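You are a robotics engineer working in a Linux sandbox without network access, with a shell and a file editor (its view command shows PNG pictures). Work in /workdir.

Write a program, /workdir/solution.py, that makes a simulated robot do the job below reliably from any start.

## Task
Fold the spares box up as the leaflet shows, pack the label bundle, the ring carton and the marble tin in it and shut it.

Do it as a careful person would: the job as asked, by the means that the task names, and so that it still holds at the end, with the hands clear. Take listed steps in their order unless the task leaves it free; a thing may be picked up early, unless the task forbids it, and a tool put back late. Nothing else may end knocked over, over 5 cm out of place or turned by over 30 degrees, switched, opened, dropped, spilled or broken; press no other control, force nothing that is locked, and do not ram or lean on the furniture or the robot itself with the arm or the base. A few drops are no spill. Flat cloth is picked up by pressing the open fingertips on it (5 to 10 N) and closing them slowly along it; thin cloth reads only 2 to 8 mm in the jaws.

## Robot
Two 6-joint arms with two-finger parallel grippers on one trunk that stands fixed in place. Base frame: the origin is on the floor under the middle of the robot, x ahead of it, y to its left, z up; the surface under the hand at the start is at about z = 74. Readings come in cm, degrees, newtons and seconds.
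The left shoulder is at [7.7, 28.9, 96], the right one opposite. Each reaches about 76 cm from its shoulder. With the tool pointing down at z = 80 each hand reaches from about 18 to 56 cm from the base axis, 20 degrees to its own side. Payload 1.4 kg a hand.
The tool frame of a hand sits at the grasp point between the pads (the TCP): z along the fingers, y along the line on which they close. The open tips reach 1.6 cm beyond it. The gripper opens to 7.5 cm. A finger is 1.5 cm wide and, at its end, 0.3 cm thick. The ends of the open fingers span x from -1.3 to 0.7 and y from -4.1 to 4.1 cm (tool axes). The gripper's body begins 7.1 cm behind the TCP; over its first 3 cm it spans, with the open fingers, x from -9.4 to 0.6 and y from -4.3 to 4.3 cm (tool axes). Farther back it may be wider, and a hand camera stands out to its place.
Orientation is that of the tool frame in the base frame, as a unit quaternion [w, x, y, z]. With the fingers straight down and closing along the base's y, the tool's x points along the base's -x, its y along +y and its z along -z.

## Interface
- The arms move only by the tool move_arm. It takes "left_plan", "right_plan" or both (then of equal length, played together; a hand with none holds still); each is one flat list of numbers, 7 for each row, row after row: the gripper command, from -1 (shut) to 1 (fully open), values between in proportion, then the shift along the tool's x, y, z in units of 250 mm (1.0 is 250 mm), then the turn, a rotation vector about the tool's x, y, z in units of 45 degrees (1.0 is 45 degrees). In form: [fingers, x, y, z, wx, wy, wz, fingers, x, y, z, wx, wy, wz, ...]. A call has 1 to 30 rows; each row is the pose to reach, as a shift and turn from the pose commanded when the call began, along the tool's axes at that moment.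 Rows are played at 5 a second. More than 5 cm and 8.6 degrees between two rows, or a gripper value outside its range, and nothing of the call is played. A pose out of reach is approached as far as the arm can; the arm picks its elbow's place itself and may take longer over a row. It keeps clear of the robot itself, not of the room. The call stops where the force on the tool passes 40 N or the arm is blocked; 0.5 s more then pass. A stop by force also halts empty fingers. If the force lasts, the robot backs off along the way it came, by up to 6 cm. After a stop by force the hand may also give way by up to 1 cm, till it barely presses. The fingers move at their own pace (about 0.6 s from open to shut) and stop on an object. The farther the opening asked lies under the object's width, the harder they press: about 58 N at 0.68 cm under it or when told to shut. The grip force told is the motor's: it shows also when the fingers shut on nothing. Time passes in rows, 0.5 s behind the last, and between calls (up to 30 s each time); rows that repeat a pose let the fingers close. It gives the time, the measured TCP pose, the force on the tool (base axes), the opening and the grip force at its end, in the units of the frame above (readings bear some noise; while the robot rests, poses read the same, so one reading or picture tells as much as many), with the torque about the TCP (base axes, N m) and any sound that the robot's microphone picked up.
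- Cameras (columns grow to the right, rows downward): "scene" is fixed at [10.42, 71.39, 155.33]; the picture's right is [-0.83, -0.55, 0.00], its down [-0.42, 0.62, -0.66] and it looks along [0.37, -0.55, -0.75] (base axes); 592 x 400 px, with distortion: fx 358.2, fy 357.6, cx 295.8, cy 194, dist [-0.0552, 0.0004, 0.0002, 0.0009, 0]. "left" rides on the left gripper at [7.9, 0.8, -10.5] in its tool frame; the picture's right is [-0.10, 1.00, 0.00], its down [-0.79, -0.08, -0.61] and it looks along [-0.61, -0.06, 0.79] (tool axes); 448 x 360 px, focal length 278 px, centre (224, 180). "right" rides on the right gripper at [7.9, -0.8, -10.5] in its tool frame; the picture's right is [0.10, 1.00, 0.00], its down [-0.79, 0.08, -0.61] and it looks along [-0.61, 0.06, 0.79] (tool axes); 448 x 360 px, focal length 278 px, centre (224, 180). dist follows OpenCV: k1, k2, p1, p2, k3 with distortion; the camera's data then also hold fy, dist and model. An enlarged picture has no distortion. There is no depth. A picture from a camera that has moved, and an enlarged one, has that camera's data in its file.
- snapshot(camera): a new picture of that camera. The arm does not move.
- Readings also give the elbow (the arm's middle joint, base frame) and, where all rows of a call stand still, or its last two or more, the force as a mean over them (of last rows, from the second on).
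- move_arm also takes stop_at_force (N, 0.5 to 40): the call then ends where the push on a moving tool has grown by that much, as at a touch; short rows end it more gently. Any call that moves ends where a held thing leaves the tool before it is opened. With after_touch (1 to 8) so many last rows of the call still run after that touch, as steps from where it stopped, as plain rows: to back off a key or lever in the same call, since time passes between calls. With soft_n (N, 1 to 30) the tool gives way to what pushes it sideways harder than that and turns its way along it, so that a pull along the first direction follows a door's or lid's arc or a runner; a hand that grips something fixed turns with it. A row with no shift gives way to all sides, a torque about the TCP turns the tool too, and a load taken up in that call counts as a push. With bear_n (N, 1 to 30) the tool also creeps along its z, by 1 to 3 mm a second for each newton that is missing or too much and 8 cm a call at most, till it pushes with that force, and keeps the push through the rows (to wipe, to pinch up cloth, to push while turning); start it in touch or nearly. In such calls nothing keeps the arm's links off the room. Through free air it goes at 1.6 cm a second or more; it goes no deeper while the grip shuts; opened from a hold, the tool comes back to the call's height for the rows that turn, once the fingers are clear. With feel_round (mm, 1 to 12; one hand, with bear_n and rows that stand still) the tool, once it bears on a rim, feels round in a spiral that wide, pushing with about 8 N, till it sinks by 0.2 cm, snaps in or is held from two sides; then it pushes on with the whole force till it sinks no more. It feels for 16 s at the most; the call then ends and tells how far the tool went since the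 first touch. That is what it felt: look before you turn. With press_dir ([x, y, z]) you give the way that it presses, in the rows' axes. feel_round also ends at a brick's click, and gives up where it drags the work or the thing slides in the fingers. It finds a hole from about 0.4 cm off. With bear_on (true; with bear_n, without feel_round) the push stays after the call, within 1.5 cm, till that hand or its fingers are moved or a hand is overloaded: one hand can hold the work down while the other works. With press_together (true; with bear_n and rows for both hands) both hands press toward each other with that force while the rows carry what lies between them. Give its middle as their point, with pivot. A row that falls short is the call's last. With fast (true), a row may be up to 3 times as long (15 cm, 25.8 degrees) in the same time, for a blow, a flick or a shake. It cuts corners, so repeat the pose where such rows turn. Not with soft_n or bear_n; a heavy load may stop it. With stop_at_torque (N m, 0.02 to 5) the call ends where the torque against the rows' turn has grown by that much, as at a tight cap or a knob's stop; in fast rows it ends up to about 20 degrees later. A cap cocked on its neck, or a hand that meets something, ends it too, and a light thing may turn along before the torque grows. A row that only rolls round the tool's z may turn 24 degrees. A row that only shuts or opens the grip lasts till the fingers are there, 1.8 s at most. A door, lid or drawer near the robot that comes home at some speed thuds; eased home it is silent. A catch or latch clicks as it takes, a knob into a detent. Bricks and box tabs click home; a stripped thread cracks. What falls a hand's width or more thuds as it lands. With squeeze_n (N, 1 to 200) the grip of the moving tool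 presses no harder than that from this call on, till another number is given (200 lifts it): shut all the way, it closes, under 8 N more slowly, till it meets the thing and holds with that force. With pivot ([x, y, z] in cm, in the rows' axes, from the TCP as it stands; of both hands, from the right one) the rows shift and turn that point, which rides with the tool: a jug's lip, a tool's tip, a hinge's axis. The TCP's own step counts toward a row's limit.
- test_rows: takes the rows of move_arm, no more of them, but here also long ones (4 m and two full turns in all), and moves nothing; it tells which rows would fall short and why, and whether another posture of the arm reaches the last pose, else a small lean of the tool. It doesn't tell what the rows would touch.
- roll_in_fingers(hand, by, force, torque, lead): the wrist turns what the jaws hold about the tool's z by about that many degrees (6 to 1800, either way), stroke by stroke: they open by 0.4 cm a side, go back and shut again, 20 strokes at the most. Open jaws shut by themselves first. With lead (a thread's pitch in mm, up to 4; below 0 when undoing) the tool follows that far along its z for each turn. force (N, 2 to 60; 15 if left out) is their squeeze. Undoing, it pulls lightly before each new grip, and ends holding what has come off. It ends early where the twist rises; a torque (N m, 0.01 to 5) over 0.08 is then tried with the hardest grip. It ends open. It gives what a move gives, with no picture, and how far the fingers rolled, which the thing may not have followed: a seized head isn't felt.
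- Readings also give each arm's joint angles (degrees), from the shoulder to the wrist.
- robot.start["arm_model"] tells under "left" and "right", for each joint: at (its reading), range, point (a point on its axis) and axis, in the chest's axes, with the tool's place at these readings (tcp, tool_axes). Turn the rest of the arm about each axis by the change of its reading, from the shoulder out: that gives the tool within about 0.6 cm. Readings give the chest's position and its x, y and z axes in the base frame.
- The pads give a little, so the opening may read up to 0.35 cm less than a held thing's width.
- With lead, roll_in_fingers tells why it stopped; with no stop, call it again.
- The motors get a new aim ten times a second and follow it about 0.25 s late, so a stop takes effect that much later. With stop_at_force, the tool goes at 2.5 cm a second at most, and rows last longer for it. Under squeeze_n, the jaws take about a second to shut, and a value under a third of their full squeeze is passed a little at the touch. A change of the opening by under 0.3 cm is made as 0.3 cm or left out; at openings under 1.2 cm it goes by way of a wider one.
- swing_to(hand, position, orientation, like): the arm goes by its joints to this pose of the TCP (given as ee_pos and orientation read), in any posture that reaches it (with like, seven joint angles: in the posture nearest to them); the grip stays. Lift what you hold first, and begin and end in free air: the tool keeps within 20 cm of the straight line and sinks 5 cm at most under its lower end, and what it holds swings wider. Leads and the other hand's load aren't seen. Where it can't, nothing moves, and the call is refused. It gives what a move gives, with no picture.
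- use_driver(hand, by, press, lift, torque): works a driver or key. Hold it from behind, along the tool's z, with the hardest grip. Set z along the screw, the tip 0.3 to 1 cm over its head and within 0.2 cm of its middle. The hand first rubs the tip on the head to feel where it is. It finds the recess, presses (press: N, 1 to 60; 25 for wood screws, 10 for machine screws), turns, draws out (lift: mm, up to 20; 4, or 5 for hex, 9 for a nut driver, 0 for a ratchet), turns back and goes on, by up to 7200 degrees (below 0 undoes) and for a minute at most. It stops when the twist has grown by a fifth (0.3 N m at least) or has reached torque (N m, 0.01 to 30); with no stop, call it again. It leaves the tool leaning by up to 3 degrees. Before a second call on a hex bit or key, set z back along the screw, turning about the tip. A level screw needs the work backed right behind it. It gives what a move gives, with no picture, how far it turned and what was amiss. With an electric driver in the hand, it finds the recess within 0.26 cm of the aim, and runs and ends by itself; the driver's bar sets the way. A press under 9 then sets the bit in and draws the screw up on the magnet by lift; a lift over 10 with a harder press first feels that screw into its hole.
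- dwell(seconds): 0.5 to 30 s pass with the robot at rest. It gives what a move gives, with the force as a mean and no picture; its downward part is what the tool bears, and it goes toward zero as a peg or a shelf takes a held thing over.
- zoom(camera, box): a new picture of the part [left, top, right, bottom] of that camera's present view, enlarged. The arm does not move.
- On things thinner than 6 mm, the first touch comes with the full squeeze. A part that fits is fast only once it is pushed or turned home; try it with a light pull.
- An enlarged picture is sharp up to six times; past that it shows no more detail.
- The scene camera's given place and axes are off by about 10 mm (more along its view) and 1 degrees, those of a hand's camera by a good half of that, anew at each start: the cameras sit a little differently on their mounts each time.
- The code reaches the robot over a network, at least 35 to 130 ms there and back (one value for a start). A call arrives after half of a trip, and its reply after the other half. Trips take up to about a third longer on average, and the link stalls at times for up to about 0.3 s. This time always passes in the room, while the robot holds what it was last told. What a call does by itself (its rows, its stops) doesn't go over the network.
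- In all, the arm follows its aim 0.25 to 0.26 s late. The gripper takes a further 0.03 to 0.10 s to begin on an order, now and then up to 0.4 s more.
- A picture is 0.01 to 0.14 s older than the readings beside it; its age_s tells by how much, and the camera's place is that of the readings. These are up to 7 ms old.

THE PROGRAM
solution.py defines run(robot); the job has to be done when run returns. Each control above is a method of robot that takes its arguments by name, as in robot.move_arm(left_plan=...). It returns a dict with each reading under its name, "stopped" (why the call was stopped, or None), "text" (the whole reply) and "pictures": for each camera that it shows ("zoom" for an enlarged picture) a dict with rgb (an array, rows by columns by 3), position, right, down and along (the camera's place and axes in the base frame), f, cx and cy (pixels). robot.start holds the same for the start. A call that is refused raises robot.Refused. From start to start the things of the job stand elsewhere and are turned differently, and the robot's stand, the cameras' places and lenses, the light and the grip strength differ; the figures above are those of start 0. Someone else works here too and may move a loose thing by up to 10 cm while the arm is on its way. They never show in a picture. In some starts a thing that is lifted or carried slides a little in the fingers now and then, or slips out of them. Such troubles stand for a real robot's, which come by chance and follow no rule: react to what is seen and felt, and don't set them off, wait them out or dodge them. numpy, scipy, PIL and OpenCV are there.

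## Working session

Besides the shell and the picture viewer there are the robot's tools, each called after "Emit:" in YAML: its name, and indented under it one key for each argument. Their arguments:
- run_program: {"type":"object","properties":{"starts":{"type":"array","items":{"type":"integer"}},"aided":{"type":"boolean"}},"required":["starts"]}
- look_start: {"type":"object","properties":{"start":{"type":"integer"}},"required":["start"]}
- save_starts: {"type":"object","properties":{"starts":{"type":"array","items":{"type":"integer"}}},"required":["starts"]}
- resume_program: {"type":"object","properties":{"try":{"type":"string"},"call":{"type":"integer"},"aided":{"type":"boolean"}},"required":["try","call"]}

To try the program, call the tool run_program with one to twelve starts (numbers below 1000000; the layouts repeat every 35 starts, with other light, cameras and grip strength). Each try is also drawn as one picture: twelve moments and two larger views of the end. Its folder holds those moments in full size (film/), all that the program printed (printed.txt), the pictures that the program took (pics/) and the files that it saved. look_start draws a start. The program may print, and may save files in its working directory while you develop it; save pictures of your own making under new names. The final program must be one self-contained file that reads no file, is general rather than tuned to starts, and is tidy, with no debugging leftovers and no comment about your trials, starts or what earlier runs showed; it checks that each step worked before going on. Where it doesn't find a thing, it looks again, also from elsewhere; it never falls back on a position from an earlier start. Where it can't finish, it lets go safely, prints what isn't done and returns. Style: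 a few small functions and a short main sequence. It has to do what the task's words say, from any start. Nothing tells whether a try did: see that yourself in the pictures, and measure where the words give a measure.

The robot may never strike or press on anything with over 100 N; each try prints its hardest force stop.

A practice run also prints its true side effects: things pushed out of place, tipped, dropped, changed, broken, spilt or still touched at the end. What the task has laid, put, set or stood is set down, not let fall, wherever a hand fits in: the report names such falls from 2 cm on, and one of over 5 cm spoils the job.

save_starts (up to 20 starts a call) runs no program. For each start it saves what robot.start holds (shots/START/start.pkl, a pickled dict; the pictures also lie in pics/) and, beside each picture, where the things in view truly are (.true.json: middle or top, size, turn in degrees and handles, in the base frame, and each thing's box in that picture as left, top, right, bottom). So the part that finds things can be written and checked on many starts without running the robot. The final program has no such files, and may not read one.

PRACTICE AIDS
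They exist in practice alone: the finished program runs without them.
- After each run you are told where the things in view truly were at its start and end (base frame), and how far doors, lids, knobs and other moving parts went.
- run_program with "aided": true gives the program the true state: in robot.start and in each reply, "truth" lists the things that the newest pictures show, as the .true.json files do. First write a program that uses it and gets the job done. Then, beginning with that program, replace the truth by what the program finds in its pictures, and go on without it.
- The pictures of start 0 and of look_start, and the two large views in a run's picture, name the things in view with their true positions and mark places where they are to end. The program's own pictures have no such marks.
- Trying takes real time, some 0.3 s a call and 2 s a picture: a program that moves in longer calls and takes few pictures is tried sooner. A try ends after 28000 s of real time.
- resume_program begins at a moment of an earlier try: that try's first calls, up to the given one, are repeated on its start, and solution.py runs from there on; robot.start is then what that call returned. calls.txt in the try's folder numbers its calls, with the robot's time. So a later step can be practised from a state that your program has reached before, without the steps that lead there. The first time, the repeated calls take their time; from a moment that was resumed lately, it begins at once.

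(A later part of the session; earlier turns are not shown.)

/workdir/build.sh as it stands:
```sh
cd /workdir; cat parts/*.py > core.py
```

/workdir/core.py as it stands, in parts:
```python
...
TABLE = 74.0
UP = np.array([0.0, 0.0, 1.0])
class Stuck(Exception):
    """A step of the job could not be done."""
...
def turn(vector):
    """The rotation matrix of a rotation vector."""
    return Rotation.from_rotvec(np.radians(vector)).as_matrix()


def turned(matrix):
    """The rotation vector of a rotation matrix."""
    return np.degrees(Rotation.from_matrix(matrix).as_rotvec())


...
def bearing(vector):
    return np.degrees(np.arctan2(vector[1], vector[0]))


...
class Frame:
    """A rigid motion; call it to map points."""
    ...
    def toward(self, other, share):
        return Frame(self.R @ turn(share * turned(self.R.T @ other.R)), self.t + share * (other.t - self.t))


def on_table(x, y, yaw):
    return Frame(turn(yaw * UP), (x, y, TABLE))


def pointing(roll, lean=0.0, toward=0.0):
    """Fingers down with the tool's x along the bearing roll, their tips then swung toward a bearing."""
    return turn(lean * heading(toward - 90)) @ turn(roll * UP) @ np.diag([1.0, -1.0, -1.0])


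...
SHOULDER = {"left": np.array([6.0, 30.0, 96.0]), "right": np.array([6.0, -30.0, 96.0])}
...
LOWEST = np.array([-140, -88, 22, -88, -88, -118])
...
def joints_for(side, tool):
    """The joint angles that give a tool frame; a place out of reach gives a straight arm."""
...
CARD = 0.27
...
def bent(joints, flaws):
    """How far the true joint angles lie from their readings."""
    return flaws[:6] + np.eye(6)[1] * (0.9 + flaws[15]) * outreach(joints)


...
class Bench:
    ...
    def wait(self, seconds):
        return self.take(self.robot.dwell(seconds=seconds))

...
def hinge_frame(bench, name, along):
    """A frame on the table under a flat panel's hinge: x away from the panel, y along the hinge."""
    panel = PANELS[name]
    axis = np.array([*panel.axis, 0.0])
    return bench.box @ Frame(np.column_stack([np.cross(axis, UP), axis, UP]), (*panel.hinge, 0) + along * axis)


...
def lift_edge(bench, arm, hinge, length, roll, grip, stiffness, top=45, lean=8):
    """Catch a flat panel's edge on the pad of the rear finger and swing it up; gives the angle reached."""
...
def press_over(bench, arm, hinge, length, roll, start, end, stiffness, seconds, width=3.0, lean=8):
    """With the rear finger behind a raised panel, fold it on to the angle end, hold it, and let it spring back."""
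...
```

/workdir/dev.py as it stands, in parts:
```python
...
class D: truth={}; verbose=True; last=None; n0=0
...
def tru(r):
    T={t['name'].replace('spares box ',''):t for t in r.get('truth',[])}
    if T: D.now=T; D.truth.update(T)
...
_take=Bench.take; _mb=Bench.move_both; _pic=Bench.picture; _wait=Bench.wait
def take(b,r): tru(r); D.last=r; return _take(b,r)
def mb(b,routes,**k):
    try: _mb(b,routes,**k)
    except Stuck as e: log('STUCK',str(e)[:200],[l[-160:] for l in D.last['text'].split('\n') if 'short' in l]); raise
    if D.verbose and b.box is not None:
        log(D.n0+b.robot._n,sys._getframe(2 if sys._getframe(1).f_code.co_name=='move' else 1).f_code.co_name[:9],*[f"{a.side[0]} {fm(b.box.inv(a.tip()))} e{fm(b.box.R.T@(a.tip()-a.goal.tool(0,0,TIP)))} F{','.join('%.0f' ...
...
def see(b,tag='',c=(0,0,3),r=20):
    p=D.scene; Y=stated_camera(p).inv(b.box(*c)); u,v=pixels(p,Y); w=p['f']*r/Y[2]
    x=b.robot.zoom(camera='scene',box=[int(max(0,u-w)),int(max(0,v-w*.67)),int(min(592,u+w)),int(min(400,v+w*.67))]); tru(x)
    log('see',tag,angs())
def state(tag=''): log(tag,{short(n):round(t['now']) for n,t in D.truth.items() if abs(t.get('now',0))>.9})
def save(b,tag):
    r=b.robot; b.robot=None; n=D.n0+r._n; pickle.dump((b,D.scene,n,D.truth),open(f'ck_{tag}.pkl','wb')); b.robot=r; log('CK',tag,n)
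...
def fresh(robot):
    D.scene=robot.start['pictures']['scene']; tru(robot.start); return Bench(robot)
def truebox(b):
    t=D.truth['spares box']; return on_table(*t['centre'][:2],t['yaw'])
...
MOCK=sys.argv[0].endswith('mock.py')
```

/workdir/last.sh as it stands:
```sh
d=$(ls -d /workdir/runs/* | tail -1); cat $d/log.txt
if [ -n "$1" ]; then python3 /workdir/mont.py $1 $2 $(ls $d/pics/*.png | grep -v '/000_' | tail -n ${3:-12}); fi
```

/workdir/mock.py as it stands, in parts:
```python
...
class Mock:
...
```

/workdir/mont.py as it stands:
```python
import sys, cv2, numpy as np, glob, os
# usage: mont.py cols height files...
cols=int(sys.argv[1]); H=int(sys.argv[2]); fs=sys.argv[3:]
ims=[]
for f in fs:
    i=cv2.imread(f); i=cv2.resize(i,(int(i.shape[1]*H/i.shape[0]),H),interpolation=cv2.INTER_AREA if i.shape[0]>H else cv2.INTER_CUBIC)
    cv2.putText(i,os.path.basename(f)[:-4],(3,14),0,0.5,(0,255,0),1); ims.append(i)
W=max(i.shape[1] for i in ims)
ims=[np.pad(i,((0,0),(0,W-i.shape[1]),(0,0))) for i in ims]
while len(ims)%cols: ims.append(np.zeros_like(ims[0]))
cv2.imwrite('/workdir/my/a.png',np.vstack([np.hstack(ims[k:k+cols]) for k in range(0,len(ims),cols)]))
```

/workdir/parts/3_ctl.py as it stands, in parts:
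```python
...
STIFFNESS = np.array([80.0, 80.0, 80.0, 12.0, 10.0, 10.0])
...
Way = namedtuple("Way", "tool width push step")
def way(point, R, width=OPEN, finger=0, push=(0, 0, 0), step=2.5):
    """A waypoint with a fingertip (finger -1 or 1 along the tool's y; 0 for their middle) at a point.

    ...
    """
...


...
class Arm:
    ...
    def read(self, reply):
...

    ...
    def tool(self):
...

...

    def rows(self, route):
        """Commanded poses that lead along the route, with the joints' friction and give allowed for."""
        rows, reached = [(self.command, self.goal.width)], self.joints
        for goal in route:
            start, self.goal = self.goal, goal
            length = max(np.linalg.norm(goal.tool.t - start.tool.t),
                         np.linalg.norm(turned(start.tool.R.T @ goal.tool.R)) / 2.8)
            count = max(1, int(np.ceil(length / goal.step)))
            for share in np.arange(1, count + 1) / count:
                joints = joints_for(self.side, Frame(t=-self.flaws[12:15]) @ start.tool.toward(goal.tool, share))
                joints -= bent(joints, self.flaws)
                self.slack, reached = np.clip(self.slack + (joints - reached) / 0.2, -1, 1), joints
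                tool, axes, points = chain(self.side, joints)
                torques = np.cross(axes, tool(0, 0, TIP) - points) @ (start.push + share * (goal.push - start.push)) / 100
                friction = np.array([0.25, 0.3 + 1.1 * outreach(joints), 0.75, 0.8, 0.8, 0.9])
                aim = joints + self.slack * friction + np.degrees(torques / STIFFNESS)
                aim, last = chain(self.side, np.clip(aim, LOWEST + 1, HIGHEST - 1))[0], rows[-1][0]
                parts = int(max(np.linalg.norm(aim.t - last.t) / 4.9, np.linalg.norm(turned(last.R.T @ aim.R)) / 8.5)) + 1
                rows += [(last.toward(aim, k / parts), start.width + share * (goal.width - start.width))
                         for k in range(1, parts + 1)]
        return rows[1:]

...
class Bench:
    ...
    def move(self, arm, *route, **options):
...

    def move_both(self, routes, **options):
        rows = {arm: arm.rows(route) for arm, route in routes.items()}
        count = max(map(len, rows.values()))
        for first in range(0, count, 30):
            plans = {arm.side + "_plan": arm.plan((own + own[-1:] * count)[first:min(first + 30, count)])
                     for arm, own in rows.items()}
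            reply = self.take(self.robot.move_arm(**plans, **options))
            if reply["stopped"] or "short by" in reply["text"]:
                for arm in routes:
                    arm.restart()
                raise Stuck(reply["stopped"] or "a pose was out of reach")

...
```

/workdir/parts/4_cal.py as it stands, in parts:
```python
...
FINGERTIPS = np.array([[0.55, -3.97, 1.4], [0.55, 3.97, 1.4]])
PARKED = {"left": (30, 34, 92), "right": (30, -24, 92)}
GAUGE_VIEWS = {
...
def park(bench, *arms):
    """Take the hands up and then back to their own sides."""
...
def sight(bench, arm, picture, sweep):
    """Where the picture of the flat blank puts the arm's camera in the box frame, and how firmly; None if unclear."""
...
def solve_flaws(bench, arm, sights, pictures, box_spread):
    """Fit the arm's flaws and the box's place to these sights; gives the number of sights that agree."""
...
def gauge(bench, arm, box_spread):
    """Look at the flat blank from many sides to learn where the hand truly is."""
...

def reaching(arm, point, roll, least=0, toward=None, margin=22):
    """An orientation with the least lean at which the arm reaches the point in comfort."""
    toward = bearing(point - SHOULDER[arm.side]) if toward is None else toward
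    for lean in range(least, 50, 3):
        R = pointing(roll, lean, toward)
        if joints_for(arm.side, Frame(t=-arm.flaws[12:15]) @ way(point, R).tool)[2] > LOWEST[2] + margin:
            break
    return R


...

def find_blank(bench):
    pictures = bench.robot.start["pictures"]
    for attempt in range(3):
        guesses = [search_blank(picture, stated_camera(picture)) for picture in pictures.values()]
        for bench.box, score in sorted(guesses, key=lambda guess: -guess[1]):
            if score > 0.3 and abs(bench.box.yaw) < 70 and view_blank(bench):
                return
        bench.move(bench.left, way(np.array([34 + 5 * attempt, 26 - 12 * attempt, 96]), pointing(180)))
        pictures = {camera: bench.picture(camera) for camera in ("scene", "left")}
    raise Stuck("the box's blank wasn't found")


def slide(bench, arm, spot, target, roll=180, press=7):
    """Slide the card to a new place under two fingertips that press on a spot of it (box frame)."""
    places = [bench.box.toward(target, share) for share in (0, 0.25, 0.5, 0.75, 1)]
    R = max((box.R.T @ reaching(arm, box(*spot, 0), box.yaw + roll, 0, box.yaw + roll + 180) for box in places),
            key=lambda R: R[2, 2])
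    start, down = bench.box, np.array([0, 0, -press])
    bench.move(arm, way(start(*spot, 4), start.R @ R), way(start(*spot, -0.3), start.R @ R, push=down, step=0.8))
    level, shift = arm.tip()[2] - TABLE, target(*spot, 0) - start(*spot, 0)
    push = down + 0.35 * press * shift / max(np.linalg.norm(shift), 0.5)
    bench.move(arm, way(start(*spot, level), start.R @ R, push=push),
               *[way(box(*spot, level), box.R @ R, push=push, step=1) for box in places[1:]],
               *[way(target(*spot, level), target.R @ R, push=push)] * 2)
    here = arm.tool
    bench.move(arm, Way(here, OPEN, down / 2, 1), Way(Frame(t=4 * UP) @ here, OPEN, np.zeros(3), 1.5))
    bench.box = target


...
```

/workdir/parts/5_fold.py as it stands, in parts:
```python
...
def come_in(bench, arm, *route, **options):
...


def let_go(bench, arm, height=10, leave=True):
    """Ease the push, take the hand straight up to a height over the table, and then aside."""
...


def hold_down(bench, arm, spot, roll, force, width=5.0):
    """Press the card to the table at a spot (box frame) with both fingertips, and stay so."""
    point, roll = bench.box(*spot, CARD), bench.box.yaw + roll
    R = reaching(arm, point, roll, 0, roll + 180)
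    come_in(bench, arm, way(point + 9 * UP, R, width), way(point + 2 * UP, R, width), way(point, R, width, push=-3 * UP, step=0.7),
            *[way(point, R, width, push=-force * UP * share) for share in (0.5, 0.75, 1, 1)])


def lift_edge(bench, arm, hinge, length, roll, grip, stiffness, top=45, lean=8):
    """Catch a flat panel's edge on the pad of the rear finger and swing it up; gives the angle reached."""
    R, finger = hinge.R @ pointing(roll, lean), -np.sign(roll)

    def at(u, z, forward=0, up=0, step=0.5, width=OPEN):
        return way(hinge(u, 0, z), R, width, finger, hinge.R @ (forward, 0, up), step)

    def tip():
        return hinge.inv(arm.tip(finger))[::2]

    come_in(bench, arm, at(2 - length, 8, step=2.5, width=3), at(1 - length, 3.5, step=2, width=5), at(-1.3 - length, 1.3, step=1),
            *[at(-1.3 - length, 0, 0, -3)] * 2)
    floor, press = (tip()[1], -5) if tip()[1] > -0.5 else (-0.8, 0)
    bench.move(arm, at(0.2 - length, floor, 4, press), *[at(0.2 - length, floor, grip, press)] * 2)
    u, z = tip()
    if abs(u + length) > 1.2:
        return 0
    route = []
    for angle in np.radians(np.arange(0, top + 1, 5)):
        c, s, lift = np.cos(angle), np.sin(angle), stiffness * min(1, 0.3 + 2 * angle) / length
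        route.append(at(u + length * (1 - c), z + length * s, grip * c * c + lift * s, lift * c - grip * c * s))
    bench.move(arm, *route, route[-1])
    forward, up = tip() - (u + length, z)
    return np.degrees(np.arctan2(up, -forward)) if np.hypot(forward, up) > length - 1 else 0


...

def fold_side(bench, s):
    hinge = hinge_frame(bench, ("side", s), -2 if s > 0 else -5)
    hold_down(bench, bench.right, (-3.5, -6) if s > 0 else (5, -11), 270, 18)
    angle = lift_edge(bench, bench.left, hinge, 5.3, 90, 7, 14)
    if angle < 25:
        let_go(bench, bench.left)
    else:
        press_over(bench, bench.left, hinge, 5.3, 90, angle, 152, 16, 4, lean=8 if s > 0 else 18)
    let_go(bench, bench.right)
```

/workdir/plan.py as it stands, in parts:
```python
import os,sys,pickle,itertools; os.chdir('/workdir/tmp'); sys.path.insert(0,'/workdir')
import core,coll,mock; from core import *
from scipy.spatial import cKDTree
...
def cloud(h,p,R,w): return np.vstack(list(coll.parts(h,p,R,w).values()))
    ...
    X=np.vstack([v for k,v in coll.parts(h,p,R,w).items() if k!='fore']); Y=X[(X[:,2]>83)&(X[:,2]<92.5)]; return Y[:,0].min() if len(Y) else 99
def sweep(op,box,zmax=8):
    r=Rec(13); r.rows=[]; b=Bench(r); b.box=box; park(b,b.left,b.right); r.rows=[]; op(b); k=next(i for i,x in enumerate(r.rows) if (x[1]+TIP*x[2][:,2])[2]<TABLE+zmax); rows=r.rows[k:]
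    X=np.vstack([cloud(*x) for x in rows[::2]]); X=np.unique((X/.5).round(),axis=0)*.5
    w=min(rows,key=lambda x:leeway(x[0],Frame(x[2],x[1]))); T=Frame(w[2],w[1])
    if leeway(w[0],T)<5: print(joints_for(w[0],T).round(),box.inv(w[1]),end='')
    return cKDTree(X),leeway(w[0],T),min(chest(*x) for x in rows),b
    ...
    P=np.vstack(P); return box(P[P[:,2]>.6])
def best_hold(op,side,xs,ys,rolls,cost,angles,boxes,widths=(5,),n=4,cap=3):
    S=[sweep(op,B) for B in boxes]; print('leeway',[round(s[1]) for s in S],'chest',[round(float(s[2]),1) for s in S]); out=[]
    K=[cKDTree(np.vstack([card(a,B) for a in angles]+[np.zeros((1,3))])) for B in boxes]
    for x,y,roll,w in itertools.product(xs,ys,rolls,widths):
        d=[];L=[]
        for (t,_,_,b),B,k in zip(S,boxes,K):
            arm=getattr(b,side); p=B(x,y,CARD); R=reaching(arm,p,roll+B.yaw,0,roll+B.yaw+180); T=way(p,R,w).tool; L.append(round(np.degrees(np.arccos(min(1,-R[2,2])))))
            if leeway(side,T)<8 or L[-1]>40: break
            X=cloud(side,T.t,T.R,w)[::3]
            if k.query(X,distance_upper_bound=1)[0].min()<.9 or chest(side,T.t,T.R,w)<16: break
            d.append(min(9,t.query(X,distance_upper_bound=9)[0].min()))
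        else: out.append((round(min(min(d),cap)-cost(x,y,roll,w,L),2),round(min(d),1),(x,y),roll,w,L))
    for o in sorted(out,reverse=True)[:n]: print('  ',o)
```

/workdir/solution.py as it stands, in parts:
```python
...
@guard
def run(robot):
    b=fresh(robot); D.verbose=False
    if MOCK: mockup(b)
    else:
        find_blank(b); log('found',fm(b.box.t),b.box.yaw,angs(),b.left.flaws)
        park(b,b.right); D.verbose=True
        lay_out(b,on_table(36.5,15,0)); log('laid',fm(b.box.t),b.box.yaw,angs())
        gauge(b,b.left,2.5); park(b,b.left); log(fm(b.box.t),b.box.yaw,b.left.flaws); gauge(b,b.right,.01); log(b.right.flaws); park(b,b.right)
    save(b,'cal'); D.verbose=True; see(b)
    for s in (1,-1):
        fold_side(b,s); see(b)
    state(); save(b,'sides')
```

Emit:
run_program:
  starts: [17]
  aided: true

```text
start 17: the program ran to its end; ended at 53 s after 32 calls; force stops 0; side effects: none; picture: runs/033_start17/film.png
truly, at the start (base frame, cm): spares box middle [37.7, 15.2, 74.1], turned -9.0 degrees; label bundle middle [38.2, -11.5, 74.9], turned -142.0 degrees; spares box inside top [37.8, 15.3, 74.3], turned -9.0 degrees; ring carton middle [27.7, -28.0, 75.0], turned -120.0 degrees; marble tin middle [27.5, -10.7, 75.0], turned -42.0 degrees; spares box back wall middle [39.4, 25.6, 74.1], turned to 0.0 degrees (shut 90.0, open 0.0); spares box left side middle [25.1, 17.2, 74.1], turned to 0.0 degrees (shut 90.0, open 0.0); spares box front wall middle [36.1, 4.7, 74.1], turned to -0.0 degrees (shut 90.0, open 0.0); spares box left back ear middle [26.7, 27.5, 74.1], turned to 0.0 degrees (shut 90.0, open 0.0); spares box wall top middle [35.6, 1.8, 74.1], turned to -0.0 degrees (shut 90.0, open 0.0); spares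 box right side middle [50.4, 13.2, 74.1], turned to 0.0 degrees (shut 90.0, open 0.0); spares box left front ear middle [23.4, 6.8, 74.1], turned to -0.0 degrees (shut 90.0, open 0.0); spares box inner wall middle [35.1, -1.1, 74.1], turned to 0.0 degrees (shut 90.0, open 0.0); spares box right back ear middle [52.0, 23.6, 74.1], turned to 0.0 degrees (shut 90.0, open 0.0); spares box right front ear middle [48.7, 2.8, 74.1], turned to -0.0 degrees (shut 90.0, open 0.0); spares box lid middle [40.9, 35.6, 74.1], turned to 0.0 degrees (shut 90.0, open 0.0)
truly, at the end (base frame, cm): spares box middle [37.0, 14.8, 74.2], turned -8.0 degrees; label bundle middle [38.2, -11.5, 74.9], turned -142.0 degrees; ring carton middle [27.7, -28.0, 75.0], turned -120.0 degrees; marble tin middle [27.5, -10.7, 75.0], turned -42.0 degrees; spares box inner wall middle [34.8, -1.6, 74.2], turned to -0.0 degrees (shut 90.0, open 0.0); spares box wall top middle [35.2, 1.3, 74.2], turned to 0.0 degrees (shut 90.0, open 0.0); spares box front wall middle [35.6, 4.3, 74.2], turned to 0.0 degrees (shut 90.0, open 0.0); spares box left front ear middle [22.9, 6.1, 74.2], turned to 0.0 degrees (shut 90.0, open 0.0); spares box right front ear middle [48.3, 2.6, 74.2], turned to 0.0 degrees (shut 90.0, open 0.0); spares box left side middle [24.3, 16.5, 74.2], turned to 0.0 degrees (shut 90.0, open 0.0); spindle gear middle [38.9, -38.5, 77.5], turned -90.0 degrees; spares box right side middle [49.7, 13.0, 74.2], turned to 0.0 degrees (shut 90.0, open 0.0); spindle gear middle [47.4, -38.5, 77.5], turned -90.0 degrees; big gear middle [29.4, -46.5, 77.0], turned -90.0 degrees; spares box back wall middle [38.5, 25.3, 74.2], turned to -0.0 degrees (shut 90.0, open 0.0); spares box left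 back ear middle [25.8, 26.9, 74.2], turned to 0.0 degrees (shut 90.0, open 0.0)
truly, parts that move: spares box back wall turns from 90 (shut) to 0 (open) degrees: 0 at the start, 0 to 0 on the way, -0 at the end; spares box left side turns from 90 (shut) to 0 (open) degrees: 0 at the start, 0 to 0 on the way, 0 at the end; spares box front wall turns from 90 (shut) to 0 (open) degrees: -0 at the start, -0 to -0 on the way, 0 at the end; spares box left back ear turns from 90 (shut) to 0 (open) degrees: 0 at the start, 0 to 0 on the way, 0 at the end; spares box wall top turns from 90 (shut) to 0 (open) degrees: -0 at the start, -0 to -0 on the way, 0 at the end; spares box right side turns from 90 (shut) to 0 (open) degrees: 0 at the start, 0 to 0 on the way, 0 at the end; spares box left front ear turns from 90 (shut) to 0 (open) degrees: -0 at the start, -0 to -0 on the way, 0 at the end; spares box inner wall turns from 90 (shut) to 0 (open) degrees: 0 at the start, 0 to 0 on the way, -0 at the end
```

```bash
cd /workdir; ./last.sh 3 330 3
```

```text
found 38.0,15.4,74.0 -9.541595354887006 [37.7,15.2 -9]  [ 0.4  -0.56 -0.39 -0.41 -1.95 -0.16  0.01  0.06 -0.08  0.07 -0.02 -0.02 -0.01  0.2   0.04 -0.02]
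5 slide l -0.7,5.2,0.2 e-0.7,0.2,0.5 F-1,2,14 w7.5 
6 slide l -1.9,4.4,0.2 e0.4,0.2,0.1 F5,2,6 w7.5 [37.1,14.8 -8] 
7 slide l -1.3,4.3,4.2 e0.5,-0.1,-0.0 F-0,2,-1 w7.5 [37.0,14.8 -8] 
8 view_blan l -2.7,4.9,17.2 e0.3,-0.1,0.2 F-0,-0,-1 w7.5 
10 slide l -0.8,5.1,0.2 e-0.8,0.1,0.5 F-0,2,14 w7.5 
11 slide l -1.3,5.3,0.3 e-0.5,-0.1,0.1 F3,-1,7 w7.5 
12 slide l -0.8,5.4,4.4 e0.4,0.1,0.1 F0,-0,-0 w7.5 
13 view_blan l -2.7,4.9,17.1 e0.3,-0.1,0.1 F1,0,-1 w7.5 
15 slide l -0.8,5.1,0.2 e-0.8,0.1,0.5 F-2,1,14 w7.5 
16 slide l -1.2,5.4,0.3 e-0.3,-0.0,0.1 F4,-1,7 w7.5 
17 slide l -0.9,5.5,4.4 e0.3,0.1,0.1 F-1,0,-2 w7.5 
18 view_blan l -3.0,5.0,17.0 e-0.0,-0.0,0.0 F0,-1,-1 w7.5 
20 slide l -0.8,5.1,0.2 e-0.8,0.1,0.5 F-2,1,16 w7.5 
21 slide l -1.3,5.3,0.3 e-0.5,-0.1,0.1 F4,-2,8 w7.5 
22 slide l -0.9,5.4,4.3 e0.3,0.1,0.0 F1,-1,-2 w7.5 
23 view_blan l -2.6,4.8,16.9 e0.4,-0.2,-0.1 F1,1,-1 w7.5 
laid 36.9,14.6,74.0 -6.367222984730708 
25 gauge l 12.4,9.3,6.3 e0.2,0.5,-0.7 F-6,-2,0 w7.5 
27 gauge l -7.2,16.4,6.8 e-0.6,-0.2,-0.2 F2,-1,-2 w7.5 
29 gauge l -9.4,19.6,10.0 e-0.3,0.5,-0.0 F3,1,-0 w7.5 
31 gauge l -4.6,-7.8,9.7 e-0.4,0.2,-0.3 F-2,2,0 w7.5 
STUCK a pose was out of reach ['left hand out of reach, approached as far as the arm can: row 8 (row 8: the arm would meet the other arm; short by 1.5 cm and 7.0 degrees)']
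Traceback (most recent call last):
  File "/workdir/dev.py", line 52, in run
    try: f(robot)
         ~^^^^^^^
  File "solution.py", line 11, in run
    gauge(b,b.left,2.5); park(b,b.left); log(fm(b.box.t),b.box.yaw,b.left.flaws); gauge(b,b.right,.01); log(b.right.flaws); park(b,b.right)
    ~~~~~^^^^^^^^^^^^^^
  File "/workdir/core.py", line 555, in gauge
    bench.move(arm, way(np.array(view[:3]), pointing(*view[3:])))
    ~~~~~~~~~~^^^^^^^^^^^^^^^^^^^^^^^^^^^^^^^^^^^^^^^^^^^^^^^^^^^
  File "/workdir/core.py", line 472, in move
    self.move_both({arm: route}, **options)
    ~~~~~~~~~~~~~~^^^^^^^^^^^^^^^^^^^^^^^^^
  File "/workdir/dev.py", line 24, in mb
    try: _mb(b,routes,**k)
         ~~~^^^^^^^^^^^^^^
  File "/workdir/core.py", line 484, in move_both
    raise Stuck(reply["stopped"] or "a pose was out of reach")
core.Stuck: a pose was out of reach
```

```bash
cd /workdir; python3 - <<'EOF'
s=open('parts/4_cal.py').read()
s=s.replace('PARKED = {"left": (30, 34, 92), "right": (30, -24, 92)}','PARKED = {"left": (31, 39, 91), "right": (31, -34, 91)}')
a=s.index('def reaching'); b=s.index('def find_blank')
s=s[:a]+'''def reaching(arm, point, roll=None, toward=None, least=0, margin=22):
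    """An orientation with the least lean at which the arm reaches the point in comfort."""
    outward = bearing(point - SHOULDER[arm.side])
    for lean in range(least, 50, 3):
        R = pointing(outward + 180 if roll is None else roll, lean, outward if toward is None else toward)
        if joints_for(arm.side, Frame(t=-arm.flaws[12:15]) @ way(point, R).tool)[2] > LOWEST[2] + margin:
            break
    return R


def view_blank(bench, arm, box_spread=2.5):
    """Look down on the flat blank; tells whether it lies about where expected."""
    point = bench.box(-3, 9, 17) if arm.side == "left" else bench.box(-3, -15, 15)
    point[0] = max(point[0], 31)
    bench.move(arm, way(point, reaching(arm, point, margin=35), step=3))
    picture = bench.picture(arm.side)
    seen = sight(bench, arm, picture, 10)
    return seen is not None and solve_flaws(bench, arm, [seen], [picture], box_spread) == 1


'''+s[b:]
s=s.replace("and view_blank(bench):\n                return","and view_blank(bench, bench.left):\n                return")
a=s.index('def slide')
s=s[:a]+'''def slide(bench, spots, target, press=7):
    """Slide the card to a new place under the shut fingers, which press on spots of it (box frame)."""
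    places = [bench.box.toward(target, share) for share in np.linspace(0, 1, 6)]

    def at(arm, box, height, push=(0, 0, 0), step=1.0):
        return way(box(*spots[arm], height), reaching(arm, box(*spots[arm], 4)), 0, 0, push, step)

    bench.move_both({arm: [at(arm, places[0], 8, step=3), at(arm, places[0], 2, step=2), at(arm, places[0], 0, -4 * UP, 0.7)]
                     for arm in spots})
    routes = {}
    for arm, spot in spots.items():
        level, shift = arm.tip()[2] - TABLE, target(*spot, 0) - bench.box(*spot, 0)
        push = press * (0.6 * shift / max(np.linalg.norm(shift), 1.0) - UP)
        routes[arm] = [at(arm, places[0], level, -press * UP)] + [at(arm, box, level, push) for box in places + places[-1:] * 2]
    bench.move_both(routes, in_step=True)
    bench.move_both({arm: [Way(arm.tool, 0, -2 * UP, 1), Way(Frame(t=4 * UP) @ arm.tool, 0, np.zeros(3), 1.5)] for arm in spots})
    bench.box = target


def lay_out(bench, target):
    """Bring the flat blank to where both hands can work on it."""
    for attempt in range(4):
        if np.linalg.norm((bench.box.t - target.t) * (1, 0.5, 0)) < 0.8 and abs(bench.box.yaw - target.yaw) < 2.5:
            return
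        if attempt == 0:
            park(bench, bench.left)
            view_blank(bench, bench.right, 0.1)
        slide(bench, {bench.left: (0, 18), bench.right: (0, -16)}, target)
        park(bench, bench.right)
        if not view_blank(bench, bench.left):
            raise Stuck("the blank was lost from sight")


'''
open('parts/4_cal.py','w').write(s)
s=open('parts/5_fold.py').read()
s=s.replace("reaching(arm, point, roll, 0, roll + 180)","reaching(arm, point, roll, roll + 180)")
open('parts/5_fold.py','w').write(s)
s=open('plan.py').read()
s=s.replace("roll+B.yaw,0,roll+B.yaw+180","roll+B.yaw,roll+B.yaw+180"); open('plan.py','w').write(s)
s=open('parts/3_ctl.py').read()
s=s.replace('''    def rows(self, route):
        """Commanded poses that lead along the route, with the joints' friction and give allowed for."""
        rows, reached = [(self.command, self.goal.width)], self.joints
        for goal in route:
            start, self.goal = self.goal, goal
            length = max(np.linalg.norm(goal.tool.t - start.tool.t),
                         np.linalg.norm(turned(start.tool.R.T @ goal.tool.R)) / 2.8)
            count = max(1, int(np.ceil(length / goal.step)))
''','''    def counts(self, route):
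        """The number of rows for each leg of a route."""
        legs = [(start.tool.inv @ goal.tool, goal.step) for start, goal in zip([self.goal, *route], route)]
        return [int(max(np.linalg.norm(leg.t), np.linalg.norm(turned(leg.R)) / 2.7) / step) + 1 for leg, step in legs]

    def rows(self, route, counts):
        """Commanded poses that lead along the route, with the joints' friction and give allowed for."""
        rows, reached = [(self.command, self.goal.width)], self.joints
        for goal, count in zip(route, counts):
            start, self.goal = self.goal, goal
''')
s=s.replace('''    def move_both(self, routes, **options):
        rows = {arm: arm.rows(route) for arm, route in routes.items()}
''','''    def move_both(self, routes, in_step=False, **options):
        counts = {arm: arm.counts(route) for arm, route in routes.items()}
        rows = {arm: arm.rows(route, np.max(list(counts.values()), 0) if in_step else counts[arm])
                for arm, route in routes.items()}
''')
open('parts/3_ctl.py','w').write(s)
s=open('solution.py').read()
s=s.replace("park(b,b.right); D.verbose=True","D.verbose=True").replace("gauge(b,b.left,2.5)","D.verbose=False; park(b,b.right); gauge(b,b.left,2.5)")
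open('solution.py','w').write(s)
EOF
sh build.sh; cat > t9.py <<'EOF'
import sys; sys.argv=['mock.py']; import os; os.chdir('/workdir/tmp'); sys.path.insert(0,'/workdir')
import mock; from dev import *
core.STIFFNESS[:]=1e9; core.sight=lambda *a:1; core.solve_flaws=lambda b,a,s,p,x:len(s)
for n in (0,1,3,8,9,11,13):
    r=mock.Mock(n); b=fresh(r); b.box=truebox(b); print(n); view_blank(b,b.left); lay_out(b,on_table(36.5,15,0))
    if n==13: park(b,b.right); print('G',r._n); gauge(b,b.left,1); park(b,b.left); gauge(b,b.right,1); park(b,b.right)
EOF
python3 t9.py
```

```text
0
1
call 6 chest left 11.8 12 cam [12. 24. 90.]
call 7 chest left 12.6 2 cam [13. 24. 88.]
3
8
9
11
13
G 12
```

```bash
cd /workdir; python3 - <<'EOF'
s=open('parts/4_cal.py').read()
s=s.replace('''        slide(bench, {bench.left: (0, 18), bench.right: (0, -16)}, target)
''','''        slide(bench, {arm: (np.clip(1.2 * (32 - bench.box(0, y, 0)[0]), 0, 7.5), y)
                      for arm, y in ((bench.left, 18), (bench.right, -16.3))}, target)
''')
open('parts/4_cal.py','w').write(s)
EOF
sh build.sh; python3 t9.py
```

```text
0
1
3
8
9
11
13
G 12
```

Emit:
run_program:
  starts: [17]
  aided: true

```text
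start 17: the program ran to its end; ended at 103 s after 57 calls; force stops 0; side effects: sp box is still touched; sp box right side is still touched; picture: runs/034_start17/film.png
truly, at the start (base frame, cm): spares box middle [37.7, 15.2, 74.1], turned -9.0 degrees; label bundle middle [38.2, -11.5, 74.9], turned -142.0 degrees; spares box inside top [37.8, 15.3, 74.3], turned -9.0 degrees; ring carton middle [27.7, -28.0, 75.0], turned -120.0 degrees; marble tin middle [27.5, -10.7, 75.0], turned -42.0 degrees; spares box back wall middle [39.4, 25.6, 74.1], turned to 0.0 degrees (shut 90.0, open 0.0); spares box left side middle [25.1, 17.2, 74.1], turned to 0.0 degrees (shut 90.0, open 0.0); spares box front wall middle [36.1, 4.7, 74.1], turned to -0.0 degrees (shut 90.0, open 0.0); spares box left back ear middle [26.7, 27.5, 74.1], turned to 0.0 degrees (shut 90.0, open 0.0); spares box wall top middle [35.6, 1.8, 74.1], turned to -0.0 degrees (shut 90.0, open 0.0); spares box right side middle [50.4, 13.2, 74.1], turned to 0.0 degrees (shut 90.0, open 0.0); spares box left front ear middle [23.4, 6.8, 74.1], turned to -0.0 degrees (shut 90.0, open 0.0); spares box inner wall middle [35.1, -1.1, 74.1], turned to 0.0 degrees (shut 90.0, open 0.0); spares box right back ear middle [52.0, 23.6, 74.1], turned to 0.0 degrees (shut 90.0, open 0.0); spares box right front ear middle [48.7, 2.8, 74.1], turned to -0.0 degrees (shut 90.0, open 0.0); spares box lid middle [40.9, 35.6, 74.1], turned to 0.0 degrees (shut 90.0, open 0.0)
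truly, at the end (base frame, cm): spares box middle [36.7, 15.0, 74.1], turned -2.0 degrees; label bundle middle [38.2, -11.5, 74.9], turned -142.0 degrees; spares box inside top [36.7, 15.2, 74.3], turned -2.0 degrees; ring carton middle [27.7, -28.0, 75.0], turned -120.0 degrees; marble tin middle [29.7, -19.5, 75.0], turned -39.0 degrees; spares box right side middle [49.5, 14.5, 74.7], turned to 11.0 degrees (shut 90.0, open 0.0); spares box front wall middle [36.3, 4.4, 74.2], turned to 0.0 degrees (shut 90.0, open 0.0); spares box wall top middle [36.2, 1.4, 74.2], turned to -0.0 degrees (shut 90.0, open 0.0); spares box right back ear middle [49.8, 25.0, 74.7], turned to 0.0 degrees (shut 90.0, open 0.0); spares box left front ear middle [23.5, 5.0, 74.2], turned to 0.0 degrees (shut 90.0, open 0.0); spares box left side middle [23.9, 15.5, 74.2], turned to 0.0 degrees (shut 90.0, open 0.0); spares box inner wall middle [36.1, -1.5, 74.2], turned to 0.0 degrees (shut 90.0, open 0.0); spares box right front ear middle [49.1, 4.0, 74.7], turned to 0.0 degrees (shut 90.0, open 0.0); spares box back wall middle [37.1, 25.6, 74.2], turned to -0.0 degrees (shut 90.0, open 0.0); spares box left back ear middle [24.3, 25.9, 74.2], turned to 0.0 degrees (shut 90.0, open 0.0); spares box right lid wing middle [49.2, 35.5, 74.2], turned to 0.1 degrees (shut 90.0, open 0.0)
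truly, parts that move: spares box back wall turns from 90 (shut) to 0 (open) degrees: 0 at the start, 0 to 0 on the way, -0 at the end; spares box left side turns from 90 (shut) to 0 (open) degrees: 0 at the start, 0 to 0 on the way, 0 at the end; spares box front wall turns from 90 (shut) to 0 (open) degrees: -0 at the start, -0 to -0 on the way, 0 at the end; spares box left back ear turns from 90 (shut) to 0 (open) degrees: 0 at the start, 0 to 0 on the way, 0 at the end; spares box wall top turns from 90 (shut) to 0 (open) degrees: -0 at the start, -0.1 to -0 on the way, -0 at the end; spares box right side turns from 90 (shut) to 0 (open) degrees: 0 at the start, 0 to 11 on the way, 11 at the end; spares box left front ear turns from 90 (shut) to 0 (open) degrees: -0 at the start, -0 to -0 on the way, 0 at the end; spares box inner wall turns from 90 (shut) to 0 (open) degrees: 0 at the start, 0 to 0.1 on the way, 0 at the end
```

```bash
cd /workdir; ./last.sh 3 330 3
```

```text
found 38.1,15.5,74.0 -9.799997589009838 [37.7,15.2 -9]  [ 0.4  -0.55 -0.4  -0.68 -1.92 -0.22  0.02  0.06 -0.06  0.07 -0.03 -0.02 -0.03  0.19  0.03 -0.02]
4 park l -11.2,22.0,17.1 e-0.1,0.1,0.1 F2,1,0 w7.5 
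5 view_blan r -3.1,-15.0,14.5 e-0.1,0.0,-0.5 F-3,-4,-1 w7.5 
7 slide l -0.7,17.5,0.0 e-0.7,-0.5,0.0 F-2,-1,8 w0.0 r -0.2,-16.8,-0.3 e-0.2,-0.5,-0.3 F-1,1,7 w0.0 
8 slide l -4.5,16.9,0.2 e0.1,-0.1,0.1 F6,-0,8 w0.0 r 1.2,-17.3,-0.4 e-0.0,-0.4,-0.1 F-6,-2,8 w0.0 [36.9,14.9 -3] 
9 slide l -4.2,17.1,4.3 e0.3,0.2,0.1 F0,-1,-2 w0.0 r 1.3,-16.9,3.8 e0.0,0.3,0.1 F-0,0,-1 w0.0 
10 park r -5.6,-48.8,16.9 e-0.1,0.2,-0.1 F0,0,-1 w7.5 
11 view_blan l -2.7,9.0,16.8 e0.3,0.0,-0.2 F-1,-0,-2 w7.5 
13 slide l -0.5,18.1,0.0 e-0.5,0.1,0.0 F0,0,7 w0.0 r -0.4,-16.5,-0.3 e-0.4,-0.2,-0.3 F-0,2,7 w0.0 
14 slide l -1.2,18.3,0.1 e0.3,-0.1,0.1 F6,-1,8 w0.0 r -0.6,-16.2,-0.4 e-0.7,-0.3,-0.0 F-4,-5,8 w0.0 [36.8,14.9 -2] 
15 slide l -0.7,18.3,4.2 e0.5,0.0,0.1 F0,-0,-2 w0.0 r -0.4,-16.0,3.9 e0.2,0.2,0.3 F1,1,-2 w0.0 
16 park r -5.6,-49.0,17.0 e-0.1,-0.0,-0.0 F0,1,-1 w7.5 
17 view_blan l -2.9,8.8,17.1 e0.1,-0.2,0.1 F1,1,-1 w7.5 
laid 37.1,14.6,74.0 -2.325631959264209 
36.4,14.4,74.0 -2.9235953775535384 [ 0.01 -0.88  2.   -2.34 -1.97 -0.03  0.3  -0.06 -0.31  0.16 -0.37 -0.33 -0.02  0.01  0.15 -0.59]
[-0.48  0.61  0.54 -1.09  0.57 -2.99 -0.39 -0.02  0.35 -0.12 -0.2   0.14 -0.69 -0.39  0.29 -1.01]
CK cal 53
see  
55 come_in r -4.2,-6.3,-0.1 e-0.7,-0.3,-0.4 F-3,-3,21 w5.0 
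56 come_in l 12.6,1.7,0.2 e-0.4,-0.3,-0.3 F-2,-0,6 w7.5 
57 lift_edge l 12.0,1.6,0.1 e0.5,-0.4,-0.1 F7,-2,3 w7.5 
STUCK a pose was out of reach ['left hand out of reach, approached as far as the arm can: row 8 (row 8: the arm would meet the other arm; short by 0.4 cm and 1.0 degrees)']
Traceback (most recent call last):
  File "/workdir/dev.py", line 52, in run
    try: f(robot)
         ~^^^^^^^
  File "solution.py", line 14, in run
    fold_side(b,s); see(b)
    ~~~~~~~~~^^^^^
  File "/workdir/core.py", line 719, in fold_side
    angle = lift_edge(bench, bench.left, hinge, 5.3, 90, 7, 14)
  File "/workdir/core.py", line 692, in lift_edge
    bench.move(arm, *route, route[-1])
    ~~~~~~~~~~^^^^^^^^^^^^^^^^^^^^^^^^
  File "/workdir/core.py", line 474, in move
    self.move_both({arm: route}, **options)
    ~~~~~~~~~~~~~~^^^^^^^^^^^^^^^^^^^^^^^^^
  File "/workdir/dev.py", line 24, in mb
    try: _mb(b,routes,**k)
         ~~~^^^^^^^^^^^^^^
  File "/workdir/core.py", line 488, in move_both
    raise Stuck(reply["stopped"] or "a pose was out of reach")
core.Stuck: a pose was out of reach
```

```bash
cd /workdir; python3 - <<'EOF'
s=open('dev.py').read()
s=s.replace("    if D.verbose and b.box is not None:","    if MOCK:\n        for a in (b.left,b.right): a.joints=ideal(a)\n    if D.verbose and b.box is not None:")
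s=s.replace("def take(b,r): tru(r); D.last=r; return _take(b,r)","""def ideal(a):
    j=joints_for(a.side,a.goal.tool); return j-bent(j,a.flaws)
def take(b,r):
    tru(r); D.last=r; _take(b,r)
    if MOCK:
        for a in (b.left,b.right): a.joints=ideal(a)
    return r""")
s=s.replace("    if MOCK:\n        for a in (b.left,b.right): a.joints=ideal(a)\n    if D.verbose and b.box","    if D.verbose and b.box")
open('dev.py','w').write(s)
s=open('plan.py').read()
s=s.replace("import core,coll,mock; from core import *","sys.argv=['mock.py']; import core,coll,mock; from dev import *; D.verbose=False; K0=core.STIFFNESS.copy()")
s=s.replace("def sweep(op,box,zmax=8):\n","def sweep(op,box,ff=0,zmax=8.5):\n    core.STIFFNESS[:]=K0 if ff else 1e9\n")
s=s.replace("n=4,cap=3):","n=4,cap=3,force=16):").replace("S=[sweep(op,B) for B in boxes];","S=[sweep(op,B) for B in boxes]; SF=[sweep(op,B,1)[0] for B in boxes];")
s=s.replace("for (t,_,_,b),B,k in zip(S,boxes,K):","for (t,_,_,b),B,k,tf in zip(S,boxes,K,SF):")
s=s.replace("            d.append(min(9,t.query(X,distance_upper_bound=9)[0].min()))","""            arm.goal=way(p,R,w,push=-force*UP); arm.joints=joints_for(side,T); arm.command=T; arm.slack[:]=0; C=arm.rows([arm.goal],[1])[-1][0]; Y=cloud(side,C.t,C.R,w)[::3]
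            d.append(min(6,*[u.query(Z,distance_upper_bound=6)[0].min() for u,Z in ((t,X),(tf,Y),(tf,X))]))""")
s=s.replace("out.append((round(min(min(d),cap)-cost(x,y,roll,w,L),2),round(min(d),1),","out.append((round(float(min(min(d),cap)-cost(x,y,roll,w,L)),2),round(float(min(d)),1),")
open('plan.py','w').write(s)
EOF
cat > t7.py <<'EOF'
from plan import *
boxes=[on_table(36.5,y,0) for y in (11,18)]
def op(side,s,yp,roll,lean2):
    def f(b):
        arm=getattr(b,side); H=hinge_frame(b,('side',s),-s*yp); lift_edge(b,arm,H,5.3,roll,6,14); press_over(b,arm,H,5.3,roll,45,152,16,4,3,lean2)
    return f
for s,side,hold,roll,yps,rolls,ys in ((1,'left','right',90,(1,4),(240,270,300,320),range(-14,0,2)),(-1,'right','left',-90,(-6,-4),(90,120,150,180,210),range(0,14,2))):
  for yp in yps:
    print(s,side,yp,end=' ')
    best_hold(op(side,s,yp,roll,10),hold,range(-4,8,2),ys,rolls,lambda x,y,r,w,L:.15*abs(y-yp)+.01*max(L),[{('side',-s):90}],boxes,n=4)
EOF
time python3 t7.py
```

```text
1 left 1 leeway [8, 16] chest [39.0, 39.0]
   (1.35, 3.6, (-2, -10), 320, 5, [0, 0])
   (1.35, 3.4, (-2, -10), 300, 5, [0, 0])
   (1.34, 3.0, (0, -10), 320, 5, [0, 0])
   (1.05, 5.4, (-2, -12), 320, 5, [0, 0])
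1 left 4 leeway [12, 17] chest [39.0, 39.0]
   (1.33, 2.9, (-2, -6), 300, 5, [0, 6])
   (1.2, 3.9, (-2, -8), 300, 5, [0, 0])
   (1.2, 3.7, (0, -8), 320, 5, [0, 0])
   (1.17, 3.0, (-4, -8), 240, 5, [0, 3])
-1 right -6 leeway [31, 16] chest [15.5, 15.8]
   (0.6, 3.4, (2, 10), 180, 5, [0, 0])
   (0.3, 4.8, (2, 12), 180, 5, [0, 0])
   (0.3, 3.9, (0, 12), 180, 5, [0, 0])
   (0.3, 3.8, (2, 12), 150, 5, [0, 0])
-1 right -4 leeway [27, 5] chest [15.6, 15.9]
   (0.6, 3.3, (2, 12), 180, 5, [0, 0])
   (-0.18, 2.2, (2, 12), 150, 5, [0, 0])
   (-0.24, 2.2, (0, 12), 180, 5, [0, 0])
   (-0.36, 1.7, (2, 10), 180, 5, [0, 0])
real	0m17.938s
user	0m17.123s
sys	0m0.278s
```

```bash
cd /workdir; python3 - <<'EOF'
s=open('t7.py').read()
s=s.replace("((1,'left','right',90,(1,4),(240,270,300,320),range(-14,0,2)),(-1,'right','left',-90,(-6,-4),(90,120,150,180,210),range(0,14,2)))","((1,'left','right',90,(4,5.5),(240,270,300,320),range(-5,0,2)),(-1,'right','left',-90,(-6,-4.5),(70,90,110,130,240,260),range(-5,6,2)))")
s=s.replace("range(-4,8,2)","range(-4,9,2)").replace("[{('side',-s):90}]","[{('side',-1):90*(s>0)}]").replace(".15*abs",".1*abs")
open('t7.py','w').write(s)
EOF
python3 t7.py
```

```text
1 left 4 leeway [12, 17] chest [39.0, 39.0]
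   (1.37, 2.4, (-2, -5), 300, 5, [0, 12])
   (0.52, 1.4, (-2, -3), 300, 5, [0, 18])
   (-0.08, 0.6, (-4, -1), 270, 5, [3, 18])
   (-0.21, 0.6, (-4, -3), 270, 5, [0, 12])
1 left 5.5 leeway [14, 17] chest [39.0, 39.0]
   (1.83, 3.1, (-2, -5), 300, 5, [0, 12])
   (0.97, 2.0, (-2, -3), 300, 5, [0, 18])
   (0.68, 1.8, (-4, -5), 240, 5, [0, 9])
   (0.11, 1.3, (0, -5), 300, 5, [0, 18])
-1 right -6 leeway [31, 16] chest [15.5, 15.8]
   (2.53, 2.8, (8, -3), 240, 5, [0, 0])
   (2.38, 2.5, (8, -5), 240, 5, [0, 0])
   (2.2, 2.3, (8, -5), 260, 5, [0, 0])
   (2.1, 3.4, (8, 3), 260, 5, [0, 0])
-1 right -4.5 leeway [28, 9] chest [15.6, 15.9]
   (2.24, 2.6, (8, -1), 240, 5, [0, 0])
   (2.19, 2.9, (8, 3), 260, 5, [0, 0])
   (2.15, 2.5, (8, -1), 260, 5, [0, 0])
   (2.05, 3.6, (8, 5), 260, 5, [0, 0])
```

```bash
cd /workdir; python3 - <<'EOF'
s=open('parts/5_fold.py').read()
a=s.index('def hold_down'); b=s.index('def lift_edge')
s=s[:a]+'''def hold_down(bench, arm, spot, roll, force, width=5.0, lean=0, toward=None):
    """Press the card to the table at a spot (box frame) with the fingertips, and stay so."""
    point, roll = bench.box(*spot, CARD), bench.box.yaw + roll
    R = reaching(arm, point, roll, roll + 180 if toward is None else bench.box.yaw + toward, lean)
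    come_in(bench, arm, way(point + 9 * UP, R, width), way(point + 2 * UP, R, width), way(point, R, width, push=-3 * UP, step=0.7),
            *[way(point, R, width, push=-force * UP * share) for share in (0.5, 0.75, 1, 1)])


'''+s[b:]
a=s.index('def fold_side')
s=s[:a]+'''def fold_flat(bench, arm, hinge, length, roll, end, stiffness, seconds):
    angle = lift_edge(bench, arm, hinge, length, roll, 6, stiffness)
    if angle < 25:
        let_go(bench, arm)
    else:
        press_over(bench, arm, hinge, length, roll, angle, end, stiffness, seconds)


def fold_side(bench, s):
    if s < 0:
        hold_down(bench, bench.left, (7.5, -2), 240, 16)
        fold_flat(bench, bench.right, hinge_frame(bench, ("side", s), -6), 5.3, -90, 152, 15, 4)
        let_go(bench, bench.left)
    else:
        hold_down(bench, bench.right, (-2, -5), 300, 16)
        fold_flat(bench, bench.left, hinge_frame(bench, ("side", s), -5.5), 5.3, 90, 152, 15, 4)
        let_go(bench, bench.right)


SHUT_FINGERS = np.array([(x, y * half, -h) for h, back, half in ((0, -0.7, 0.25), (2.2, -2.9, 0.65))
                         for x in (0.6, back) for y in (-1, 1)])


def fold_ear(bench, s, e, end):
    """Sweep a standing ear round its hinge with the shut fingers, well past square, as it springs back."""
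    arm = bench.right if e < 0 else bench.left
    roll = 265 if e > 0 else 250 if s < 0 else 125
    R = reaching(arm, bench.box(s * 9, e * 7, 6), bench.box.yaw + roll)

    def at(angle, z=3.1, gap=0.0, step=0.8):
        c, n = np.cos(np.radians(angle)), np.sin(np.radians(angle))
        along, ahead = bench.box.R @ (-s * n, e * c, 0), bench.box.R @ (-s * c, -e * n, 0)
        offsets = SHUT_FINGERS @ R.T
        touch = offsets[np.argmax(offsets @ ahead)] * (1, 1, 0)
        point = bench.box(s * 10.15, e * 7.57, z) + 3.8 * along - (touch @ ahead + CARD / 2 + gap) * ahead
        return way(point, R, 0, 0, ahead * (gap == 0), step)

    come_in(bench, arm, at(0, 8, 1.2, 2.5), at(0, gap=1.2, step=1.5), *map(at, np.linspace(0, end, 14)), at(end))
    bench.wait(1)
    bench.move(arm, *[at(angle, gap=0.1, step=1.2) for angle in np.linspace(end, 85, 5)], at(85, 8, 0.4, 1.5))


def fold_ears(bench):
    hold_down(bench, bench.left, (0, 18), 180, 8)
    for s in (-1, 1):
        fold_ear(bench, s, -1, 148)
    let_go(bench, bench.right)
    let_go(bench, bench.left)
    hold_down(bench, bench.right, (0, -15), 230, 8, 0)
    for s in (-1, 1):
        fold_ear(bench, s, 1, 158)
    let_go(bench, bench.left)
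    let_go(bench, bench.right)


def roll_front(bench):
    """Raise the front wall and roll the inner wall over the ears between the two fingers, till the tabs click."""
    arm, hinge = bench.right, hinge_frame(bench, "front", 3)

    def at(u, z, lean, width, forward=0, up=0, step=0.7):
        R = hinge.R @ turn((0, -lean, 0)) @ pointing(90, 10, -90)
        return way(hinge(u, 0, z), R, width, 1, hinge.R @ (forward, 0, up), step)

    def raised(angle):
        c, s = np.cos(np.radians(angle)), np.sin(np.radians(angle))
        return at(3 * s - 6.2 * c, 6.1 * s + 3 * c + 0.1, np.interp(angle, (0, 45), (12, 25)),
                  np.interp(angle, (60, 90), (6, 3.8)), 4 * c, -4 * s)

    come_in(bench, arm, at(-9.5, 8, 12, 6, step=2.5), at(-9.5, 3.1, 12, 6, step=1.5), at(-6.8, 3.1, 12, 6))
    bench.move(arm, *map(raised, range(0, 46, 9)))
    bench.move(arm, *map(raised, range(54, 91, 9)))
    bench.move(arm, at(3.2, 4.8, 14, 3.6, 0, -5), at(3.0, 3.3, 4, 3.3, 0, -5))
    bench.move(arm, at(2.4, 2.0, 0, 2.6, 0, -3), at(1.7, 1.6, 0, 1.9, 0, -1))
    bench.move(arm, *[at(0.45, 1.6, 0, 0)] * 8, squeeze_n=20)
    bench.move(arm, *[at(1.6, 1.6, 0, 2.5)] * 3)


def fold_front(bench):
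    hold_down(bench, bench.left, (2, 3.5), 180, 12, 0, 30, 270)
    hinge = Frame(t=bench.box.R @ (0, 0.3, 0)) @ hinge_frame(bench, "inner", 0)
    fold_flat(bench, bench.right, hinge, 5.5, 90, 155, 18, 2)


'''
open('parts/5_fold.py','w').write(s)
s=open('solution.py').read()
a=s.index("    for s in (1,-1)")
s=s[:a]+'''    for s in (-1,1):
        fold_side(b,s); see(b)
    state(); save(b,'sides')
    if not MOCK: return
    fold_ears(b); fold_front(b); roll_front(b); let_go(b,b.right); let_go(b,b.left)
'''
open('solution.py','w').write(s)
EOF
sh build.sh; for y in 11 18; do FF=1 YC=$y python3 mock.py 17; done;  cut -c1-14 tmp/log.txt | tr '\n' ';'
```

```text
call 4 chest right 15.5 28 wrist [15.  4. 91.]
call 7 hands 1.4 12 cam fm
call 9 hands 1.7 0 cam fm
start 17 calls 61
call 7 hands 1.5 12 cam fm
call 9 hands 1.8 0 cam fm
call 25 limit right 1.2 9 [29. 12. 78.] [62. 79. 23. 81. 90. -8.]
call 27 limit right 1.2 0 [28.  9. 75.] [62. 83. 23. 84. 91. -8.]
start 17 calls 61
CK cal 1;see  [37.7,15.;3 come_in l 7.;4 come_in r -1;5 lift_edge r ;6 lift_edge r ;7 press_ove r ;wait ;9 press_ove r ;10 let_go r -6;11 let_go l 7.;see  ;13 come_in r -;14 come_in l 1;15 lift_edge l;16 lift_edge l;17 press_ove l;wait ;19 press_ove l;20 let_go l 7.;21 let_go r -2;see  ; {};CK sides 22;23 come_in l 0;25 come_in r -;wait ;27 fold_ear r ;29 come_in r 7;wait ;31 fold_ear r ;32 let_go r 6.;33 let_go l 0.;34 come_in r 0;36 come_in l -;wait ;38 fold_ear l ;40 come_in l 7;wait ;42 fold_ear l ;43 let_go l 6.;44 let_go r 0.;45 come_in l 2;46 come_in r 0;47 lift_edge r;48 lift_edge r;49 press_ove r;wait ;51 press_ove r;52 let_go r 0.;53 come_in r -;54 roll_fron r;55 roll_fron r;56 roll_fron r;57 roll_fron r;58 roll_fron r;59 roll_fron r;60 let_go r -3;61 let_go l 2.;
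```

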